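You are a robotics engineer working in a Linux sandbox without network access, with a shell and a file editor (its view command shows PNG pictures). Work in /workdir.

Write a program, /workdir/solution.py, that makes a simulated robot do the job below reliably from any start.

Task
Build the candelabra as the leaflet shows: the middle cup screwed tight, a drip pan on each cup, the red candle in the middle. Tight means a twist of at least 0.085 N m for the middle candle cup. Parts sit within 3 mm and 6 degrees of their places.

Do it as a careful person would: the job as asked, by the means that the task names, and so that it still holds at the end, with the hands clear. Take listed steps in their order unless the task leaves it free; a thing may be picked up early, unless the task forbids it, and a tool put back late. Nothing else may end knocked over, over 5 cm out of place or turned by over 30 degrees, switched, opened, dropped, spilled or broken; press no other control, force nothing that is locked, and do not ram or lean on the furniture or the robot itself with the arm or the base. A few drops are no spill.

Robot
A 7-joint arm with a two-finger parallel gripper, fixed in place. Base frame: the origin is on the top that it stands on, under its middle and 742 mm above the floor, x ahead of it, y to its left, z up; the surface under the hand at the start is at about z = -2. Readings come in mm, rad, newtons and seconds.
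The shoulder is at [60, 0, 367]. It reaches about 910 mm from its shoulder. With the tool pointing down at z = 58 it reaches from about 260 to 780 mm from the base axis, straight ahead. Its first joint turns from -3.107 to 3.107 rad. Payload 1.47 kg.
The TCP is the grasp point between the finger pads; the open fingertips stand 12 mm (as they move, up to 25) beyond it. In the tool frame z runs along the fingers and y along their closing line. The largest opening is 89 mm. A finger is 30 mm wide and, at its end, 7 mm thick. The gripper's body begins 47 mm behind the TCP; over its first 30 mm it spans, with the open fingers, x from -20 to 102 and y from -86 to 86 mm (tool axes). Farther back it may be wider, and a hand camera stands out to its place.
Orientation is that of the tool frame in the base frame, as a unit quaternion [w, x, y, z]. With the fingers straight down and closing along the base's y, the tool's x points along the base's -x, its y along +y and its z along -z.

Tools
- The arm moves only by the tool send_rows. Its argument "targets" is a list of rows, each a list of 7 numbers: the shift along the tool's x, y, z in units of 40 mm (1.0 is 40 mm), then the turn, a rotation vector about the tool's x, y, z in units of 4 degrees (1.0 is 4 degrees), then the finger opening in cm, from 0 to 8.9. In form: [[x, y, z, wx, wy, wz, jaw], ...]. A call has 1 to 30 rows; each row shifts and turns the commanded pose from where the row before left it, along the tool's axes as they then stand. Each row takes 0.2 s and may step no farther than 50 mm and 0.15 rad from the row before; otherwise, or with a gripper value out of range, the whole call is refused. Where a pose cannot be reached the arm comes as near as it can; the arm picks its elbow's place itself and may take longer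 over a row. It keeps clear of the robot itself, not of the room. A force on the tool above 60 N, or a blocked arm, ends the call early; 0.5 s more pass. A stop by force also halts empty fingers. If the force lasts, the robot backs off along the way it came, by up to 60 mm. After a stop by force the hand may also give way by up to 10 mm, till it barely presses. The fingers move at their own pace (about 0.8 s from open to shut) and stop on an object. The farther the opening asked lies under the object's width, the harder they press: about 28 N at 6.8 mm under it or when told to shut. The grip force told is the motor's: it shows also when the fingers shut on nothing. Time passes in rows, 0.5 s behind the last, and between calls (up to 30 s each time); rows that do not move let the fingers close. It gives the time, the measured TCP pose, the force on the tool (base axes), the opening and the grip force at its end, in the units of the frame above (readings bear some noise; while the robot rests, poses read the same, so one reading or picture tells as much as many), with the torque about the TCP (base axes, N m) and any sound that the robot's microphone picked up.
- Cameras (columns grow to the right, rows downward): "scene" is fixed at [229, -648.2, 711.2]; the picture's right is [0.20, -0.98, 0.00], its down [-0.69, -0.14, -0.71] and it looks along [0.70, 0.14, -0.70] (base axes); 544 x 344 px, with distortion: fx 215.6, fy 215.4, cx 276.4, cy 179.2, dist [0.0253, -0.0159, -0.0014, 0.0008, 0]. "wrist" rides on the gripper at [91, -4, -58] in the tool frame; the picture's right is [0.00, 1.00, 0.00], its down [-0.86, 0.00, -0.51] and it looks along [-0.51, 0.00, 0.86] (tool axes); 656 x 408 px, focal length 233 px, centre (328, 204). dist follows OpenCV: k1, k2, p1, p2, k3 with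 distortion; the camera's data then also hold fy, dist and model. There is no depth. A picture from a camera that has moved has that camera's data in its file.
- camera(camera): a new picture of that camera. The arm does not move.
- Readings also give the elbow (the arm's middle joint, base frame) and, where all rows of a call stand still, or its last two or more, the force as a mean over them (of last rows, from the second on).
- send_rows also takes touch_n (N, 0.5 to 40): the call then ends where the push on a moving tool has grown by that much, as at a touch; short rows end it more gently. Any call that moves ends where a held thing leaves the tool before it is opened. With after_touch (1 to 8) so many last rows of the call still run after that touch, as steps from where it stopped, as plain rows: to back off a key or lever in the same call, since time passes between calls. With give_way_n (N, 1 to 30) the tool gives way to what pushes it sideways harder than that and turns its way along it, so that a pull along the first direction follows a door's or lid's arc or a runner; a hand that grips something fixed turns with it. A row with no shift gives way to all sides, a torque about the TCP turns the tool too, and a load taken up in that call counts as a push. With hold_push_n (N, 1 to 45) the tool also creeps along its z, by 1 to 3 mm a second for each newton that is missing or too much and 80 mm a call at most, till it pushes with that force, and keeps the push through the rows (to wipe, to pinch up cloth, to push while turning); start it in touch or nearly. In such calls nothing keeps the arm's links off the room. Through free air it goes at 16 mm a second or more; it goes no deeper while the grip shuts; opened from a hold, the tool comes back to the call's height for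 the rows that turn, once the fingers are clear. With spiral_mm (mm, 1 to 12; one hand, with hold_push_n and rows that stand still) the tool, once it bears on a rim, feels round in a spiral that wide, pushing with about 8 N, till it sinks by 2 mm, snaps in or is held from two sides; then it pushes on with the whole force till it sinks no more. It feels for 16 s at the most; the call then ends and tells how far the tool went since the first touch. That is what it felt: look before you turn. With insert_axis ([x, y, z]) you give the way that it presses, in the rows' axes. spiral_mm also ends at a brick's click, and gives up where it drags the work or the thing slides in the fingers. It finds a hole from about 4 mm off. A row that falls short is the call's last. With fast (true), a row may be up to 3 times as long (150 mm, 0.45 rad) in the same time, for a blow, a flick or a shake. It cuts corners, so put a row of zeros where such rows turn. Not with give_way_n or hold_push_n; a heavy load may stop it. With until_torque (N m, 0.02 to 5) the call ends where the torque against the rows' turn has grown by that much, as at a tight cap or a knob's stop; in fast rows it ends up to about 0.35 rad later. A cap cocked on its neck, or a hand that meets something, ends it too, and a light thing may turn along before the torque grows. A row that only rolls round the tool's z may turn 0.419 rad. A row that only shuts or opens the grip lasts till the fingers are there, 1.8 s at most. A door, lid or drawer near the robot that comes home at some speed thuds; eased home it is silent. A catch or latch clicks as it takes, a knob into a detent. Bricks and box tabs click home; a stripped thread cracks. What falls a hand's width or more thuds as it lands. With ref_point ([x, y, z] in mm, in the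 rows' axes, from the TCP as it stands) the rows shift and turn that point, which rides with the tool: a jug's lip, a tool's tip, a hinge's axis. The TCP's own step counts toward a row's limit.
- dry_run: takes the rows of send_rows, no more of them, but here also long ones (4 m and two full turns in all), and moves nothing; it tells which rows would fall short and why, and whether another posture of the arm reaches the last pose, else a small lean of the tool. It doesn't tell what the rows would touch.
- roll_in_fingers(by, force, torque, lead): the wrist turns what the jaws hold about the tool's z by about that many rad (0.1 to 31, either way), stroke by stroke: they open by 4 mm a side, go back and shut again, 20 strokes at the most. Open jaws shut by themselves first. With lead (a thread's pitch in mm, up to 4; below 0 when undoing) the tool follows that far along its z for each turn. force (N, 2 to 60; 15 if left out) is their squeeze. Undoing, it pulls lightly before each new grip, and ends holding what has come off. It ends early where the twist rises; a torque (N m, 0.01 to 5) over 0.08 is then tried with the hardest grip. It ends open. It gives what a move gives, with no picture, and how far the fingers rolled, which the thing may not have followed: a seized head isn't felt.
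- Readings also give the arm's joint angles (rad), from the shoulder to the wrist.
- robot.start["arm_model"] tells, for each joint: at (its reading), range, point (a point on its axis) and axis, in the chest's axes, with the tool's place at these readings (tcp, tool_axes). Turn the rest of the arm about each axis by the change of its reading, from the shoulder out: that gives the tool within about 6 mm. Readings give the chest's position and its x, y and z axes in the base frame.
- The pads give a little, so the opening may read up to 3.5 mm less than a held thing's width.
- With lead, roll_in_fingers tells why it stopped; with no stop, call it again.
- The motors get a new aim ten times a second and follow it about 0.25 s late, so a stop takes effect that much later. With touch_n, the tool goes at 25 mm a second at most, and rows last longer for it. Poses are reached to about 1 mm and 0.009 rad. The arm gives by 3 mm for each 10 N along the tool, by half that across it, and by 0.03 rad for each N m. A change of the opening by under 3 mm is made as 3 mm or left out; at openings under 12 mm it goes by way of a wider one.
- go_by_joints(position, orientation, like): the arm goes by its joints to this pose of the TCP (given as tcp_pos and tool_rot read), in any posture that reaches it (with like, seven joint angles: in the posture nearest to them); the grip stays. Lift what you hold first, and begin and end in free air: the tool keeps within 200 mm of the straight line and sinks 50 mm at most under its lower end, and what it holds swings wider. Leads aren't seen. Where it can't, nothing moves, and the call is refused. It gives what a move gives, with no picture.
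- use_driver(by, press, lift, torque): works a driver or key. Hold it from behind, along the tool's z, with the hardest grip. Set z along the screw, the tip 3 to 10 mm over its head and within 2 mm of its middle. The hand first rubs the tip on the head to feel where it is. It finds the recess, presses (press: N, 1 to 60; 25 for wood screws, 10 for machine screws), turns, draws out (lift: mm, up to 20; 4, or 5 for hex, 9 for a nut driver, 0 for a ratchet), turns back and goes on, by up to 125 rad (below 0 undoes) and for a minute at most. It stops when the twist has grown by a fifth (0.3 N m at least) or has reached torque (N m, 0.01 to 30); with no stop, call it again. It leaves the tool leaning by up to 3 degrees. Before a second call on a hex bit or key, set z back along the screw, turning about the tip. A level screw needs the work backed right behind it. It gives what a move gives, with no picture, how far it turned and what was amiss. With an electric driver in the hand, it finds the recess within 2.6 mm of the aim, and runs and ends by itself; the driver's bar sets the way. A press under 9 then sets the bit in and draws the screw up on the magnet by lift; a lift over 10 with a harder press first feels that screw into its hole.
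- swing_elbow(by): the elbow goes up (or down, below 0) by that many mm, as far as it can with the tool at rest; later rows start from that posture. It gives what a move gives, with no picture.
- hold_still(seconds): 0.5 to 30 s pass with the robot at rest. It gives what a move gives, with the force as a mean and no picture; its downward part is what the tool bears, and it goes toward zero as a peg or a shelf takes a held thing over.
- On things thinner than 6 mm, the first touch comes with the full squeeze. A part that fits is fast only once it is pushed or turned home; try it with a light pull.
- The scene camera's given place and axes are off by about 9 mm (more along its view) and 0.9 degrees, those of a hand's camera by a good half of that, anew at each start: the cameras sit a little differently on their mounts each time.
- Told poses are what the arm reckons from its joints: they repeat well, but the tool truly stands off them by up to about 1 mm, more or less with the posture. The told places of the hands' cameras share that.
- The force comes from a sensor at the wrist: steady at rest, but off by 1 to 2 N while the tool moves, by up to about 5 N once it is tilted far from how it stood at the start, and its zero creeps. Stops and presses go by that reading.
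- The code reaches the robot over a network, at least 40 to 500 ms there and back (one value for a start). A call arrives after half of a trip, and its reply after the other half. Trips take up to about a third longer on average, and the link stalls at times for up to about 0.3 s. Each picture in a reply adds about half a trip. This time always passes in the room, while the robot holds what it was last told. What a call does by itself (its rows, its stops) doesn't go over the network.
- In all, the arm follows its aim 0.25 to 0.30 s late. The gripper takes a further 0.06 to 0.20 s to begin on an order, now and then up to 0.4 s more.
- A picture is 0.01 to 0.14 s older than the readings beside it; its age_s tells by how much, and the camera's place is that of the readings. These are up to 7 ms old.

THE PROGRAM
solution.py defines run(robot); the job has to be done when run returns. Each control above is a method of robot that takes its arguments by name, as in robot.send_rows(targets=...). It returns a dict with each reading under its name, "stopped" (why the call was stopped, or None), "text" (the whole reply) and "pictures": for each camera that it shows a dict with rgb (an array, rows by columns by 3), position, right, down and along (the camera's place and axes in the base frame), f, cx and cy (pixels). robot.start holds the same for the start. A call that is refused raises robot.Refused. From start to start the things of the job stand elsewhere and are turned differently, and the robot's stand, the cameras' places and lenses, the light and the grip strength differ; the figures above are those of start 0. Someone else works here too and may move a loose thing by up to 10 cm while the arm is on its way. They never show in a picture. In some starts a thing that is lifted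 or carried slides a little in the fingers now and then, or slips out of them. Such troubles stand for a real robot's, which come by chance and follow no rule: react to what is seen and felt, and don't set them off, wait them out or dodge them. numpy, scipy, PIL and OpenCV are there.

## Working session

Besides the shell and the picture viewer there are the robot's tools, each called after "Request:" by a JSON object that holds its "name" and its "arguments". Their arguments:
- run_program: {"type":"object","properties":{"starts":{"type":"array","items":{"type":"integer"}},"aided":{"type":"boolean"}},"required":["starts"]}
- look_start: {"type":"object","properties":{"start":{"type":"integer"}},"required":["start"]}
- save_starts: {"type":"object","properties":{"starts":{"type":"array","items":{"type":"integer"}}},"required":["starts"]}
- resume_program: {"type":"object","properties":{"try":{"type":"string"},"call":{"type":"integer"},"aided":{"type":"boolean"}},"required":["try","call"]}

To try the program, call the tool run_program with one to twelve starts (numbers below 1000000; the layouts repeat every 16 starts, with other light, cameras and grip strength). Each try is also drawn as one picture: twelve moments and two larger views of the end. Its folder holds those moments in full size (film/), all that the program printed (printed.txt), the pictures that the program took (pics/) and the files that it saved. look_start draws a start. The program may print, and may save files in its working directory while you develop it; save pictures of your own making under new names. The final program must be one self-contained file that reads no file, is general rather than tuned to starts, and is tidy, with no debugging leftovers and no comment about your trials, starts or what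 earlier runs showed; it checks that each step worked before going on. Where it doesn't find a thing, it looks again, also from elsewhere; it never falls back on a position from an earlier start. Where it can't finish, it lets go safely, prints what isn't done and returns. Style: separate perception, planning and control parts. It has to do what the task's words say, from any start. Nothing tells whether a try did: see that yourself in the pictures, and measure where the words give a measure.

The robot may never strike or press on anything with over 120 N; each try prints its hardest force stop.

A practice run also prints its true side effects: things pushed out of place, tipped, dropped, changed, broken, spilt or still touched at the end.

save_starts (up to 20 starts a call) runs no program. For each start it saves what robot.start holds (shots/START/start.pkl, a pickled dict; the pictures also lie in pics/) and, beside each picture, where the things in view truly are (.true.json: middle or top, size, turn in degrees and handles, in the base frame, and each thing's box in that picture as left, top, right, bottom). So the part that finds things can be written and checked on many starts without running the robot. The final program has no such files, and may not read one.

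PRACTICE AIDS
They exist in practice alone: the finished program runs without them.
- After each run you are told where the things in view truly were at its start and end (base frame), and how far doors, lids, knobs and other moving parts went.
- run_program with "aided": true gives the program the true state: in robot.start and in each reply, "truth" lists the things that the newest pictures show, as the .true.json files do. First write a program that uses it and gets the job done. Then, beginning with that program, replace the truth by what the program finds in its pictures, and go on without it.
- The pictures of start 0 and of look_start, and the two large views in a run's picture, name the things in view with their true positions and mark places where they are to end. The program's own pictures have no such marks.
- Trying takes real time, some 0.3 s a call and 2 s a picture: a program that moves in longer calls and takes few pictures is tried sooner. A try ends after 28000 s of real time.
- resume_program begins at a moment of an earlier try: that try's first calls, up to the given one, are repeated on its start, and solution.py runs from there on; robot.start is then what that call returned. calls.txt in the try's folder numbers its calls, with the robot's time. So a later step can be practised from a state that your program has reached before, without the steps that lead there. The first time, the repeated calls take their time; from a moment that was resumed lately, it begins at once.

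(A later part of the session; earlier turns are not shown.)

```bash
cd /workdir && cat src/10_geometry.py src/20_solids.py src/22_parts.py
```

```text
import itertools
from functools import cached_property

import cv2
import numpy as np
from scipy import ndimage
from scipy.spatial.transform import Rotation

cv2.setNumThreads(1)


# =====================================================================================
# Geometry
# =====================================================================================

X, Y, Z = np.eye(3)
ORIGIN = np.zeros(3)
norm = np.linalg.norm
rad = np.radians


def unit(v):
    v = np.asarray(v, float)
    return v / np.maximum(norm(v, axis=-1, keepdims=True), 1e-12)


def dot(a, b):
    return (a * b).sum(-1)


def wrap(angle, period=2 * np.pi):
    return (angle + period / 2) % period - period / 2


def ramp(value, low, high):
    return np.clip((value - low) / (high - low), 0, 1)


def frame(rotation=np.eye(3), position=ORIGIN):
    """A 4 x 4 pose, or a stack of them."""
    rotation, position = np.asarray(rotation, float), np.asarray(position, float)
    pose = np.zeros(np.broadcast_shapes(rotation.shape[:-2], position.shape[:-1]) + (4, 4))
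    pose[..., :3, :3], pose[..., :3, 3], pose[..., 3, 3] = rotation, position, 1
    return pose


def shift(offset):
    return frame(position=offset)


def turn(rotvec):
    return frame(Rotation.from_rotvec(rotvec).as_matrix())


def rotvec_of(pose):
    return Rotation.from_matrix(pose[..., :3, :3]).as_rotvec()


def inverse(pose):
    back = np.swapaxes(pose[..., :3, :3], -1, -2)
    return frame(back, -(back @ pose[..., :3, 3:])[..., 0])


def apply(pose, points):
    return points @ pose[:3, :3].T + pose[:3, 3]


def apply_each(poses, points):
    """The points under each pose of a stack: (poses, points, 3)."""
    return points @ np.swapaxes(poses[:, :3, :3], 1, 2) + poses[:, None, :3, 3]


def axes_frame(y_axis, z_axis, position=ORIGIN):
    """The pose with this z axis whose y axis is nearest to the one given."""
    z_axis = unit(z_axis)
    x_axis = unit(np.cross(y_axis, z_axis))
    columns = np.broadcast_arrays(x_axis, np.cross(z_axis, x_axis), z_axis)
    return frame(np.stack(columns, -1), position)


def turned_about(pose, rotvec, point):
    return shift(point) @ turn(rotvec) @ shift(-np.asarray(point)) @ pose


def swing(source, target):
    """The shortest rotation vector that takes one direction to another."""
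    axis = np.cross(source, target)
    return unit(axis) * np.arctan2(norm(axis), dot(source, target))


def yaw_of(vector):
    return np.arctan2(vector[..., 1], vector[..., 0])


def heading(yaw):
    return np.stack([np.cos(yaw), np.sin(yaw), 0 * yaw], -1)


def angle_between(a, b):
    return np.arccos(np.clip(dot(unit(a), unit(b)), -1, 1))


def gap(a, b):
    """Distance and angle between two poses."""
    return norm(a[:3, 3] - b[:3, 3]), norm(rotvec_of(inverse(a) @ b))


def line_path(start, end, step=20.0, step_angle=0.13):
    """Evenly spaced poses after start, up to and including end."""
    distance, angle = gap(start, end)
    count = int(max(1, np.ceil(distance / step), np.ceil(angle / step_angle)))
    share = np.arange(1, count + 1)[:, None] / count
    poses = start @ turn(share * rotvec_of(inverse(start) @ end))
    poses[:, :3, 3] = start[:3, 3] + share * (end[:3, 3] - start[:3, 3])
    return poses


def grid(*axes):
    return np.stack(np.meshgrid(*axes, indexing="ij"), -1).reshape(-1, len(axes)).astype(float)
# =====================================================================================
# Models of the parts and of the hand
# =====================================================================================

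class Solid:
    """A solid swept from a flat counter-clockwise outline."""

    CREASE = rad(35)

    def __init__(self, outline, colour=None, pose=np.eye(4)):
        self.outline = np.array(outline, float)
        self.colour, self.pose = colour, pose
        self.sides = np.roll(self.outline, -1, 0) - self.outline
        self.normals = unit(self.sides[:, ::-1] * [1, -1])
        before = np.roll(self.sides, 1, 0)
        self.bends = wrap(yaw_of(self.sides) - yaw_of(before))

    def section(self):
        return self.outline

    @cached_property
    def distance_table(self):
        corners = self.section()
        low, high = corners.min(0) - 20, corners.max(0) + 20
        cell = max(0.25, (high - low).max() / 400)
        axes = [np.arange(a, b, cell) for a, b in zip(low, high)]
        u, v = axes[0][:, None], axes[1][None, :]
        nearest, inside = np.inf, False
        for (u0, v0), (du, dv) in zip(corners, np.roll(corners, -1, 0) - corners + 1e-9):
            along = np.clip(((u - u0) * du + (v - v0) * dv) / (du * du + dv * dv), 0, 1)
            nearest = np.minimum(nearest, (u - u0 - along * du) ** 2 + (v - v0 - along * dv) ** 2)
            inside = inside ^ (((v0 > v) != (v0 + dv > v)) & (u < u0 + (v - v0) * du / dv))
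        return low, cell, (np.sqrt(nearest) * np.where(inside, -1, 1)).astype(np.float32)

    def section_distance(self, u, v):
        low, cell, table = self.distance_table
        u, v = (u - low[0]) / cell, (v - low[1]) / cell
        i, j = u.clip(0, table.shape[0] - 1), v.clip(0, table.shape[1] - 1)
        beyond = np.sqrt((u - i) ** 2 + (v - j) ** 2)
        return table[(i + 0.5).astype(int), (j + 0.5).astype(int)] + cell * beyond

    def side_samples(self, spacing):
        """Points along the outline, and the side that each lies on."""
        counts = np.round(norm(self.sides, axis=1) / spacing).astype(int)
        side, share = spread(counts)
        return self.outline[side] + share[:, None] * self.sides[side], side

    def crossed(self, origins, directions, near, far, depth):
        """Which rays pass deeper than depth into the solid between near and far."""
        steps = 1 / np.where(abs(directions) < 1e-9, 1e-9, directions)
        a, b = (self.low + depth - origins) * steps, (self.high - depth - origins) * steps
        enter = np.maximum(np.minimum(a, b).max(1), near)
        leave = np.minimum(np.maximum(a, b).min(1), far)
        hit = enter < leave
        if hit.any():
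            along = enter[hit, None] + (leave - enter)[hit, None] * np.linspace(0.02, 0.98, 24)
            points = origins[hit, None] + along[..., None] * directions[hit, None]
            hit[hit] = self.distance(points).min(1) < -depth
        return hit


def spread(counts):
    """For so many samples on each of several stretches: their stretch and their share of it."""
    owner = np.repeat(np.arange(len(counts)), counts)
    first = np.cumsum(counts) - counts
    return owner, (np.arange(len(owner)) - first[owner] + 0.5) / counts[owner]


def visible_corners(points, tangents, face_a, face_b, bends, eye):
    """Of edges between two faces, those that show as a contour or a crease."""
    sees_a, sees_b = dot(face_a, eye - points) > 0, dot(face_b, eye - points) > 0
    contour = (sees_a != sees_b) & (bends > 0)
    keep = contour | (sees_a & sees_b & (abs(bends) > Solid.CREASE))
    return points[keep], tangents[keep], (face_a + face_b)[keep], contour[keep]


def joined(groups):
    return [np.concatenate(column) for column in zip(*groups)]


class Lathe(Solid):
    """An outline of (radius, height) turned about z."""

    def __init__(self, *args):
        super().__init__(*args)
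        radius, (bottom, top) = self.outline[:, 0].max(), np.sort(self.outline[:, 1])[[0, -1]]
        self.low, self.high = np.array([-radius, -radius, bottom]), np.array([radius, radius, top])

    def section(self):
        on_axis = self.outline[:, :1] == 0
        return self.outline - on_axis * [self.high[0], 0]

    def distance(self, points):
        return self.section_distance(np.sqrt(points[..., 0] ** 2 + points[..., 1] ** 2), points[..., 2])

    @staticmethod
    def swept(flat, yaw):
        return flat[:, :1] * heading(yaw) + flat[:, 1:] * Z

    def surface(self, spacing):
        rings = np.vstack([self.outline, self.side_samples(spacing)[0]])
        ring, share = spread(np.ceil(2 * np.pi * rings[:, 0] / spacing).astype(int))
        return self.swept(rings[ring], 2 * np.pi * share)

    def edges(self, eye, spacing):
        ring, share = spread(np.ceil(2 * np.pi * self.outline[:, 0] / spacing).astype(int))
        yaw = 2 * np.pi * share
        groups = [visible_corners(self.swept(self.outline[ring], yaw), heading(yaw + np.pi / 2),
                                  self.swept(self.normals[ring - 1], yaw),
                                  self.swept(self.normals[ring], yaw), self.bends[ring], eye)]
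        flat, side = self.side_samples(spacing)
        normal = self.normals[side]
        cosine = (dot(normal, flat) - normal[:, 1] * eye[2]) / (normal[:, 0] * norm(eye[:2]) + 1e-9)
        keep = (abs(cosine) < 1) & (normal[:, 0] > 0)
        for sign in (-1, 1):
            yaw = yaw_of(eye) + sign * np.arccos(cosine[keep])
            groups.append((self.swept(flat[keep], yaw), self.swept(unit(self.sides[side[keep]]), yaw),
                           self.swept(normal[keep], yaw), np.ones(len(yaw), bool)))
        return joined(groups)


class Prism(Solid):
    """An outline of (x, z) drawn out to both sides along y."""

    def __init__(self, outline, width, *args):
        super().__init__(outline, *args)
        self.half = width / 2
        self.low = np.insert(self.outline.min(0), 1, -self.half)
        self.high = np.insert(self.outline.max(0), 1, self.half)

    def distance(self, points):
        flat = self.section_distance(points[..., 0], points[..., 2])
        across = abs(points[..., 1]) - self.half
        outside = np.sqrt(np.maximum(flat, 0) ** 2 + np.maximum(across, 0) ** 2)
        return outside + np.minimum(np.maximum(flat, across), 0)

    @staticmethod
    def swept(flat, y=0.0):
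        return np.insert(flat, 1, y, axis=1)

    def surface(self, spacing):
        flat = np.vstack([self.outline, self.side_samples(spacing)[0]])
        layers = np.linspace(-self.half, self.half, int(np.ceil(2 * self.half / spacing)) + 1)
        return np.vstack([self.swept(flat, y) for y in layers])

    def edges(self, eye, spacing):
        corner, share = spread(np.full(len(self.outline), int(np.ceil(2 * self.half / spacing))))
        groups = [visible_corners(self.swept(self.outline[corner], self.half * (2 * share - 1)),
                                  np.tile(Y, (len(corner), 1)), self.swept(self.normals[corner - 1]),
                                  self.swept(self.normals[corner]), self.bends[corner], eye)]
        flat, side = self.side_samples(spacing)
        for sign in (-1, 1):
            groups.append(visible_corners(self.swept(flat, sign * self.half), self.swept(unit(self.sides[side])),
                                          self.swept(self.normals[side]), sign * Y, np.pi / 2, eye))
        return joined(groups)


class Mark(Solid):
    """The rim of a hole, drawn in the plane z = 0; it has no volume."""

    def edges(self, eye, spacing):
        flat, side = self.side_samples(spacing / 2)
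        keep = np.full(len(side), eye[2] > 0.25 * norm(eye))
        columns = [np.pad(a[keep], ((0, 0), (0, 1))) for a in (flat, unit(self.sides[side]), self.normals[side])]
        return columns + [np.zeros(keep.sum(), bool)]


def box(low, high, colour=None):
    (x0, y0, z0), (x1, y1, z1) = low, high
    return Prism([(x0, z0), (x1, z0), (x1, z1), (x0, z1)], y1 - y0, colour, shift((y0 + y1) / 2 * Y))


class Shape:
    def __init__(self, name, solids, marks=()):
        self.name, self.solids, self.marks = name, list(solids), list(marks)

    @cached_property
    def bounds(self):
        corners = np.vstack([apply(s.pose, grid(*zip(s.low, s.high))) for s in self.solids])
        return corners.min(0), corners.max(0)

    @cached_property
    def surface(self):
        return np.vstack([apply(s.pose, s.surface(6.0)) for s in self.solids])

    @property
    def middle(self):
        return np.mean(self.bounds, 0)

    @property
    def height(self):
        return self.bounds[1][2]


class Body:
    """A shape at a pose and a scale."""

    def __init__(self, shape, pose=np.eye(4), scale=1.0):
        self.shape, self.pose, self.scale = shape, pose, scale

    def at(self, pose):
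        return Body(self.shape, pose, self.scale)

    def point(self, local):
        return apply(self.pose, self.scale * np.asarray(local, float))

    @property
    def position(self):
        return self.pose[:3, 3]

    @property
    def axis(self):
        return self.pose[:3, 2]

    @cached_property
    def middle(self):
        return self.point(self.shape.middle)

    @cached_property
    def radius(self):
        return self.scale * norm(np.subtract(*self.shape.bounds)) / 2

    @cached_property
    def surface(self):
        return self.point(self.shape.surface)

    def local(self, solid, points):
        return apply(inverse(solid.pose), (points - self.position) @ self.pose[:3, :3] / self.scale)

    def distance(self, points):
        return self.scale * np.min([s.distance(self.local(s, points)) for s in self.shape.solids], 0)

    def crossed(self, origins, directions, near, far, depth):
        to_middle = self.middle - origins
        along = np.clip(dot(to_middle, directions), near, far)
        hit = np.zeros(len(origins), bool)
        if (norm(to_middle - along[:, None] * directions, axis=1) < self.radius - depth).any():
            for solid in self.shape.solids:
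                hit |= solid.crossed(self.local(solid, origins), directions @ (self.pose @ solid.pose)[:3, :3],
                                     near / self.scale, far / self.scale, depth / self.scale)
        return hit

    def edges(self, eye, spacing):
        """Edges that face the eye: points, tangents, outward normals, contour flags and colours."""
        groups = []
        for solid in self.shape.solids + self.shape.marks:
            if solid.colour is not None:
                points, tangents, outward, contour = solid.edges(self.local(solid, eye), spacing / self.scale)
                rotation = (self.pose @ solid.pose)[:3, :3]
                groups.append((self.point(apply(solid.pose, points)), tangents @ rotation.T, outward @ rotation.T,
                               contour, np.full(len(points), solid.colour)))
        return joined(groups)
DARK, WARM, GREEN, RED, PLAIN = range(5)

FINGER_PLANE = turn(np.pi / 2 * Z)


def finger_reach(opening):
    """How far the fingertips stand beyond the TCP."""
    return np.sqrt(55.0 ** 2 - (opening / 2 - 9) ** 2) - 30.0


FINGER = Shape("finger", [
    box((-16, 2, -41), (16, 7, 0), DARK),
    box((-15, 0, -40), (15, 2.5, -1), DARK),
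    box((-6.5, 6, -48), (6.5, 14, -12), DARK),
    Prism([(4, -75), (50, -75), (21, -43), (4, -41)], 31, None, FINGER_PLANE)])


def fingers_at(tool, opening):
    place = shift([0, opening / 2, finger_reach(opening)])
    return [Body(FINGER, tool @ turn(side * Z) @ place) for side in (0, np.pi)]
```

```bash
cd /workdir && cat src/30_view.py src/40_kinematics.py
```

```text
# =====================================================================================
# Perception
# =====================================================================================

class View:
    """A picture of the wrist camera, and where the camera and the hand stood."""

    def __init__(self, picture, joints, opening):
        self.rgb, self.focal = picture["rgb"], picture["f"]
        self.centre = np.array([picture["cx"], picture["cy"]]) - 0.5
        self.told = axes_frame(picture["down"], picture["along"], picture["position"])
        self.joints, self.opening = joints, opening
        self.camera = self.tool = None
        self.table_colour = np.array([190.0, 175.0, 150.0])

    @property
    def eye(self):
        return self.camera[:3, 3]

    @property
    def fingers(self):
        return fingers_at(self.tool, self.opening)

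    def project(self, points):
        local = (points - self.eye) @ self.camera[:3, :3]
        return self.centre + self.focal * local[..., :2] / np.maximum(local[..., 2:], 1.0)

    def rays(self, pixels):
        local = np.insert((pixels - self.centre) / self.focal, 2, 1.0, axis=-1)
        return unit(local @ self.camera[:3, :3].T)

    def frames(self, pixels, border=3):
        return (abs(pixels - self.centre) < self.centre - border).all(-1)

    def millimetres_per_pixel(self, point):
        return max(dot(point - self.eye, self.camera[:3, 2]), 40) / self.focal

    def hidden(self, points, bodies, depth=0.3):
        origins, rays = points, unit(self.eye - points)
        result = np.zeros(len(points), bool)
        for body in bodies:
            result |= body.crossed(origins, rays, 0.5 + 3 * max(-depth, 0), norm(self.eye - points, axis=1), depth)
        return result

    @cached_property
    def image(self):
        return cv2.GaussianBlur(self.rgb.astype(np.float32), (0, 0), 0.7)

    @cached_property
    def finger_mask(self):
        mask = np.zeros(self.rgb.shape[:2], np.uint8)
        for finger in self.fingers:
            for solid in finger.shape.solids:
                pixels = self.project(finger.point(apply(solid.pose, solid.surface(99))))
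                cv2.fillConvexPoly(mask, cv2.convexHull(pixels.astype(np.int32)), 1)
        return cv2.dilate(mask, np.ones((9, 9), np.uint8))

    def shows(self, pixels, border=3):
        return self.frames(pixels, border) & (sample(self.finger_mask, pixels) == 0)

    @cached_property
    def tint(self):
        """Warmth (red against blue) and redness (red against green), relative to the table."""
        level = np.log((self.image + 8) / (self.table_colour + 8).astype(np.float32))
        return level[..., :1] - level[..., :0:-1]

    @cached_property
    def colours(self):
        """How well each pixel fits DARK, WARM, GREEN and RED."""
        warmth, redness = self.tint[..., 0], self.tint[..., 1]
        light = self.image.max(-1)
        shade = light / np.percentile(light[::4, ::4], 80)
        red = ramp(redness, 0.45, 0.7) * ramp(redness - 0.6 * warmth, 0.15, 0.35)
        green = ramp(-redness, 0.15, 0.3) * ramp(warmth - redness, -0.05, 0.1)
        warm = ramp(warmth, 0.2, 0.5) * (1 - red)
        dark = ramp(shade, 0.68, 0.48) * ramp(warmth, 0.35, 0.15) * (1 - green)
        return np.dstack([dark, warm, green, red]).astype(np.float32)

    def colour_at(self, pixels, colour):
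        values = sample(self.colours, pixels)
        index = np.broadcast_to(np.minimum(colour, RED), values.shape[:-1])
        return np.take_along_axis(values, index[..., None], -1)[..., 0]


def sample(image, pixels):
    """The image interpolated at any array of pixel positions."""
    flat = pixels.reshape(-1, 2).astype(np.float32)
    count = len(flat)
    flat = np.concatenate([flat, np.zeros((256 - count % 256, 2), np.float32)]).reshape(-1, 256, 2)
    values = cv2.remap(image, flat.clip(-9, 9999), None, cv2.INTER_LINEAR, borderMode=cv2.BORDER_REPLICATE)
    return values.reshape(-1, *image.shape[2:])[:count].reshape(pixels.shape[:-1] + image.shape[2:])


class Outline:
    """The edges of a body that one view should show."""

    def __init__(self, view, body, others, spacing=2.0):
        size = view.millimetres_per_pixel(body.middle)
        columns = body.edges(view.eye, max(spacing * size, body.radius / 40))
        keep = view.frames(view.project(columns[0]))
        keep[keep] = ~view.hidden(columns[0][keep], [body])
        self.expected = keep.sum()
        keep[keep] = ~view.hidden(columns[0][keep], others, -size)
        self.view = view
        self.points, tangents, outward, self.contour, self.colour = (c[keep] for c in columns)
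        self.pixels = view.project(self.points)
        across = unit(view.project(self.points + 0.1 * tangents) - self.pixels)[:, ::-1] * [1, -1]
        outside = dot(across, view.project(self.points + 0.1 * outward) - self.pixels) > 0
        self.normals = np.where(outside[:, None], across, -across)

    def match(self, reach):
        """Looks across each edge for its like in the picture: offsets (pixels) and their weights."""
        steps = np.arange(-reach - 2, reach + 2.01, 0.5)
        pixels = self.pixels[:, None] + steps[:, None] * self.normals[:, None]
        profile = sample(self.view.image, pixels)
        contrast = norm(profile[:, 4:-2] - profile[:, 2:-4], axis=-1)
        left, middle, right = contrast[:, :-2], contrast[:, 1:-1], contrast[:, 2:]
        strength = middle / np.sqrt(profile[:, 4:-4].mean(-1) + 20)
        fits = self.view.colour_at(pixels, self.colour[:, None])
        inner, outer = fits[:, :-8], fits[:, 8:]
        coloured = (self.contour & (self.colour != PLAIN))[:, None]
        likely = np.where(coloured, 0.15 + 0.15 * inner + 0.7 * np.maximum(inner - outer, 0), 0.5)
        peaks = (middle >= left) & (middle > right)
        score = peaks * strength * likely * np.exp(-0.5 * (steps[4:-4] / reach) ** 2)
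        best = np.arange(len(score)), score.argmax(1)
        curve = np.minimum(left[best] - 2 * middle[best] + right[best], -1e-6)
        offsets = steps[4:-4][best[1]] + np.clip(0.25 * (left[best] - right[best]) / curve, -0.3, 0.3)
        return offsets, peaks[best] * ramp(strength[best], 0.4, 1.6) * likely[best]

    def slopes(self, pivot):
        """How the edges move across themselves with a shift, a turn about the pivot and a growth."""
        camera = self.view.camera[:3, :3]
        local = (self.points - self.view.eye) @ camera
        depthwise = -dot(self.normals, local[:, :2]) / local[:, 2]
        pull = (np.c_[self.normals, depthwise] * self.view.focal / local[:, 2:]) @ camera.T
        levers = self.points - pivot
        return np.c_[pull, np.cross(levers, pull), dot(levers, pull)]


def leeway(position, rotation, scale=0.0, axes=np.eye(3)):
    """How far a fit may go: deviations in mm, in degrees (along and about the axes) and in scale."""
    spreads = np.r_[np.broadcast_to(position, 3), rad(np.broadcast_to(rotation, 3)), scale] + 1e-5
    basis = np.eye(7)
    basis[:3, :3] = basis[3:6, 3:6] = axes
    return basis @ np.diag(spreads ** -2.0) @ basis.T


EDGE_NOISE = 1.2


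def fit(body, views, prior, others=(), reaches=(6, 3, 1.5), pivot=None, with_fingers=True):
    """Moves a body until its edges lie on the edges in the views."""
    pivot = body.middle if pivot is None else pivot
    total = np.zeros(7)
    for reach in reaches:
        outlines = [Outline(v, body, list(others) + v.fingers * with_fingers) for v in views]
        slopes = np.vstack([o.slopes(pivot) for o in outlines])
        offsets, weights = joined([o.match(reach) for o in outlines])
        if reach > 3:
            weights = weights * np.concatenate([o.contour for o in outlines])
        step = np.zeros(7)
        for tolerance in np.geomspace(reach, max(reach / 4, 0.45), 8):
            trust = weights / (1 + ((offsets - slopes @ step) / tolerance) ** 2) ** 2 / EDGE_NOISE ** 2
            weighted = slopes.T * trust
            step = np.linalg.solve(weighted @ slopes + prior, weighted @ offsets - prior @ total)
        total += step
        pose = shift(step[6] * (body.position - pivot)) @ body.pose
        body = Body(body.shape, shift(step[:3]) @ turned_about(pose, step[3:6], pivot), body.scale * (1 + step[6]))
        pivot = pivot + step[:3]
    return body


def agreement(body, views, others=(), tolerance=1.0):
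    """From 0 to 1: how much of the body's outline the views bear out, in place and in colour."""
    borne, count = 0.0, 6.0
    for view in views:
        outline = Outline(view, body, list(others) + view.fingers)
        offsets, weights = outline.match(2 * tolerance)
        inside = view.colour_at(outline.pixels - 2 * outline.normals, outline.colour)
        inside = np.where(outline.colour == PLAIN, 1, ramp(inside, -0.1, 0.5))
        value = np.where(outline.contour, 1.0, 0.4)
        borne += (value * inside * ramp(weights, 0, 0.2) * np.exp(-0.5 * (offsets / tolerance) ** 2)).sum()
        count += value.sum()
    return borne / count
# =====================================================================================
# Planning
# =====================================================================================

class Kinematics:
    """The arm's forward and inverse kinematics, for many postures at once."""

    def __init__(self, start):
        model = start["arm_model"]
        chest = frame(np.array(start["chest axes"]).T, start["chest position"])
        self.at = np.array(model["at"])
        self.low, self.high = np.array(model["range"]).T
        self.points = apply(chest, np.array(model["point"]))
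        self.axes = unit(np.array(model["axis"]) @ chest[:3, :3].T)
        _, tool_y, tool_z = np.array(model["tool_axes"])
        self.tool = chest @ axes_frame(tool_y, tool_z, model["tcp"])
        self.shoulder = self.points[0]
        self.skews = np.cross(np.eye(3), self.axes[:, None])

    def links(self, joints):
        """How each link has moved from the model's posture: (7, postures, 4, 4)."""
        moved, result = np.eye(4), []
        for angle, skew, point in zip((joints - self.at).T, self.skews, self.points):
            angle = angle[:, None, None]
            rotation = np.eye(3) + np.sin(angle) * skew + (1 - np.cos(angle)) * (skew @ skew)
            moved = moved @ frame(rotation, point - rotation @ point)
            result.append(moved)
        return np.array(result)

    def forward(self, joints):
        return self.links(joints)[-1] @ self.tool
```

```bash
cd /workdir && cat dev/build.sh dev/base.py dev/data.py dev/tools.py dev/ba2.py
```

```text
#!/bin/bash
# usage: build.sh out [extra files]
out=$1; shift
cd /workdir; python3 - "$out" src/*.py "$@" <<'P'
import sys
open(sys.argv[1],'w').write('\n\n'.join(open(f).read() for f in sys.argv[2:]).replace('"""\n\n\nimport','"""\nimport'))
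P
import numpy as np, pickle, os, time
from scipy.spatial.transform import Rotation as Rot
def quat_to_R(q): return Rot.from_quat([q[1],q[2],q[3],q[0]]).as_matrix()
def R_to_quat(R):
    q=Rot.from_matrix(R).as_quat(); return [float(q[3]),float(q[0]),float(q[1]),float(q[2])]
def unit(v): v=np.asarray(v,float); return v/np.linalg.norm(v)
def Rz(a): return Rot.from_rotvec([0,0,a]).as_matrix()
DOWN=np.diag([-1.,1,-1])
class H:
    def __init__(s,robot):
        s.r=robot; s.take(robot.start); s.jaw=8.9; s.log=[]
        w=robot.start['pictures']['wrist'] if 'wrist' in robot.start.get('pictures',{}) else robot.camera(camera='wrist')['pictures']['wrist']
        s.cp=s.R.T@(w['position']-s.p); s.cR=s.R.T@np.array([w['right'],w['down'],w['along']]).T
    def take(s,o):
        s.o=o
        if 'tcp_pos' in o: s.p=np.array(o['tcp_pos'],float); s.R=quat_to_R(o['tool_rot'])
        return o
    def move(s,p,R=None,jaw=None,step=45,**k):
        if R is None: R=s.R
        if jaw is not None: s.jaw=jaw
        p=np.array(p,float); w=Rot.from_matrix(s.R.T@R).as_rotvec()
        n=int(max(1,np.ceil(np.linalg.norm(p-s.p)/step),np.ceil(np.linalg.norm(w)/0.14)))
        rows=[];Rc=s.R
        for i in range(n):
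            rows.append([*(Rc.T@(p-s.p)/n/40),*(np.degrees(w)/n/4),s.jaw]); Rc=Rc@Rot.from_rotvec(w/n).as_matrix()
        rows=[[float(x) for x in r] for r in rows]
        for i in range(0,n,30):
            o=s.take(s.r.send_rows(targets=rows[i:i+30],**k))
            if o['stopped']: print('STOP',o['stopped']); break
        return o
    def go(s,p,R,like=None):
        k={} if like is None else {'like':list(map(float,like))}
        return s.take(s.r.go_by_joints(position=list(map(float,p)),orientation=R_to_quat(R),**k))
    def campose(s,eye,target,up=(0,0,1)):
        a=unit(np.array(target)-eye); r=unit(np.cross(a,up)); d=np.cross(a,r)
        R=np.array([r,d,a]).T@s.cR.T
        return np.array(eye)-R@s.cp,R
    def shot(s,tag='',cam='wrist'):
        o=s.r.camera(camera=cam); s.log.append((tag,dict(s.o,pictures=None),o)); return o
    def save(s): pickle.dump(s.log,open('log.pkl','wb'))
import pickle,glob,numpy as np
def load(s):
    f=glob.glob(f'/workdir/runs/00[78]_start{s}/log.pkl')
    return pickle.load(open(f[0],'rb')) if f else None
def truth(L):
    T={}
    for l in L:
        for t in l[2].get('truth',[]): T.setdefault((t['name'],tuple(t['centre'])),t)
    return list(T.values())
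STARTS=[s for s in range(16) if s!=7]
import sys;sys.path.insert(0,'/workdir/dev')
from data import *
from lib import *
import lib
def qpose(o):
    w,x,y,z=o['tool_rot'];return frame(Rotation.from_quat([x,y,z,w]).as_matrix(),o['tcp_pos'])
def views(s,L=None,x=None):
    L=L or load(s);x=pickle.load(open('/workdir/dev/ba2.pkl','rb'))[s] if x is None else x
    kin=Kinematics(pickle.load(open(f'/workdir/shots/{s}/start.pkl','rb')))
    L=[l for l in L if 'wrist' in l[2]['pictures']]
    V=[View(l[2]['pictures']['wrist'],np.array(l[1]['joint angles']),l[1]['gripper_width']) for l in L]
    M=np.array([inverse(qpose(l[1]))@v.told for l,v in zip(L,V)]).mean(0);M=axes_frame(M[:3,1],M[:3,2],M[:3,3])
    for v,l in zip(V,L):
        q=v.joints[None];D=(kin.forward(q+np.r_[0,x[6:11],0]/1000)@inverse(kin.forward(q)))[0]@v.told
        v.camera=D@shift(x[:3])@turn(x[3:6]/100);v.tool=D@inverse(M);v.tag=l[0];v.truth=l[2].get('truth')
    return V
def overlay(v,b,size=440,others=(),half=None,gamma=.8,fing=True,flip=False):
    bs=b if isinstance(b,list) else [b]
    O=[Outline(v,b,list(others)+v.fingers*fing) for b in bs];px=np.vstack([o.pixels for o in O])
    if not len(px): return np.zeros((size,size,3),np.uint8)
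    c=(px.min(0)+px.max(0))/2;h=half or np.ptp(px,axis=0).max()/2+5;k=size/2/h*(-1 if flip else 1)
    im=cv2.warpAffine((255*(v.rgb[:,:,::-1]/255.)**gamma).astype(np.uint8),np.c_[np.eye(2)*k,size/2-k*c],(size,size),flags=cv2.INTER_CUBIC)
    for o in O:
        for p,ct in zip(o.pixels,o.contour): cv2.circle(im,tuple((((p-c)*k+size/2)*16).astype(int)),16,(0,255,0) if ct else (255,255,0),-1,cv2.LINE_AA,4)
    return im
def sheet(ims,n,name='a'):
    ims=list(ims)
    while len(ims)%n: ims.append(ims[0]*0)
    cv2.imwrite(f'/workdir/dev/{name}.png',np.vstack([np.hstack(ims[i:i+n]) for i in range(0,len(ims),n)]))
import sys;sys.path.insert(0,'/workdir/dev')
from data import *
from base import *
import cv2
from scipy.optimize import least_squares
sift=cv2.SIFT_create(1500,contrastThreshold=0.02,enable_precise_upscale=True)
import lib
def calib(L,kin,mode):
    C=[l[2]['pictures']['wrist'] for l in L]
    K=[]
    for c in C:
        g=cv2.cvtColor(c['rgb'],cv2.COLOR_RGB2GRAY)
        K.append(sift.detectAndCompute(g,None))
    Rs=np.array([Rot.from_matrix(np.array([c['right'],c['down'],c['along']]).T).as_matrix() for c in C]);ps=np.array([c['position'] for c in C]);f=C[0]['f']
    I=[];J=[];A=[];B=[]
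    for i in range(len(C)):
        for j in range(i):
            for a,b in cv2.BFMatcher().knnMatch(K[i][1],K[j][1],k=2):
                if a.distance<.7*b.distance:
                    I.append(i);J.append(j);A.append(K[i][0][a.queryIdx].pt);B.append(K[j][0][a.trainIdx].pt)
    I,J,A,B=map(np.array,(I,J,A,B))
    def res(x):
        q=np.array([l[1]['joint angles'] for l in L]);D=kin.forward(q+np.r_[0,x[10:15],0]/1000)@lib.inverse(kin.forward(q))@lib.frame(Rs,ps)
        if mode==2: D=D@lib.turn(x[15:].reshape(-1,3)/1000)
        R=D[:,:3,:3]@Rot.from_rotvec(x[3:6]/100).as_matrix();p=D[:,:3,3]+Rs@x[:3]
        def ray(U,I):
            n=(U-[327.5+x[8],203.5+x[9]])/(f+x[6]);n=n*(1+x[7]/100*(n**2).sum(1,keepdims=True))
            d=np.einsum('nij,nj->ni',R[I],np.c_[n,np.ones(len(n))]);return d/np.linalg.norm(d,axis=1,keepdims=True)
        a,b=ray(A,I),ray(B,J);t=p[I]-p[J]
        return np.r_[(np.cross(a,b)*t).sum(1)/np.sqrt((np.cross(t,a)**2).sum(1)+(np.cross(t,b)**2).sum(1))*f,x[10:]*.1]
    N=15+3*len(L);idx=np.r_[0:6] if mode==0 else np.r_[0:6,10:15] if mode==1 else np.r_[0:6,15:N]
    def full(x):
        y=np.zeros(N);y[idx]=x;return y
    k=abs(res(np.zeros(N)))[:len(I)]<10;I,J,A,B=I[k],J[k],A[k],B[k]
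    r=least_squares(lambda x:res(full(x)),np.zeros(len(idx)),loss='cauchy',f_scale=1.)
    r=least_squares(lambda x:res(full(x)),r.x,loss='cauchy',f_scale=.4)
    return r.x,len(I),np.median(abs(r.fun))
out={}
for s in STARTS:
    L=load(s);kin=lib.Kinematics(pickle.load(open(f'/workdir/shots/{s}/start.pkl','rb')))
    for mode in ((2,1) if s in(0,12) else (1,)):
        x,n,m=calib(L,kin,mode);print(s,mode,x[:11].round(2),n,round(m,3),x[6:].std().round(2))
    out[s]=x
pickle.dump(out,open('/workdir/dev/ba2.pkl','wb'))
```

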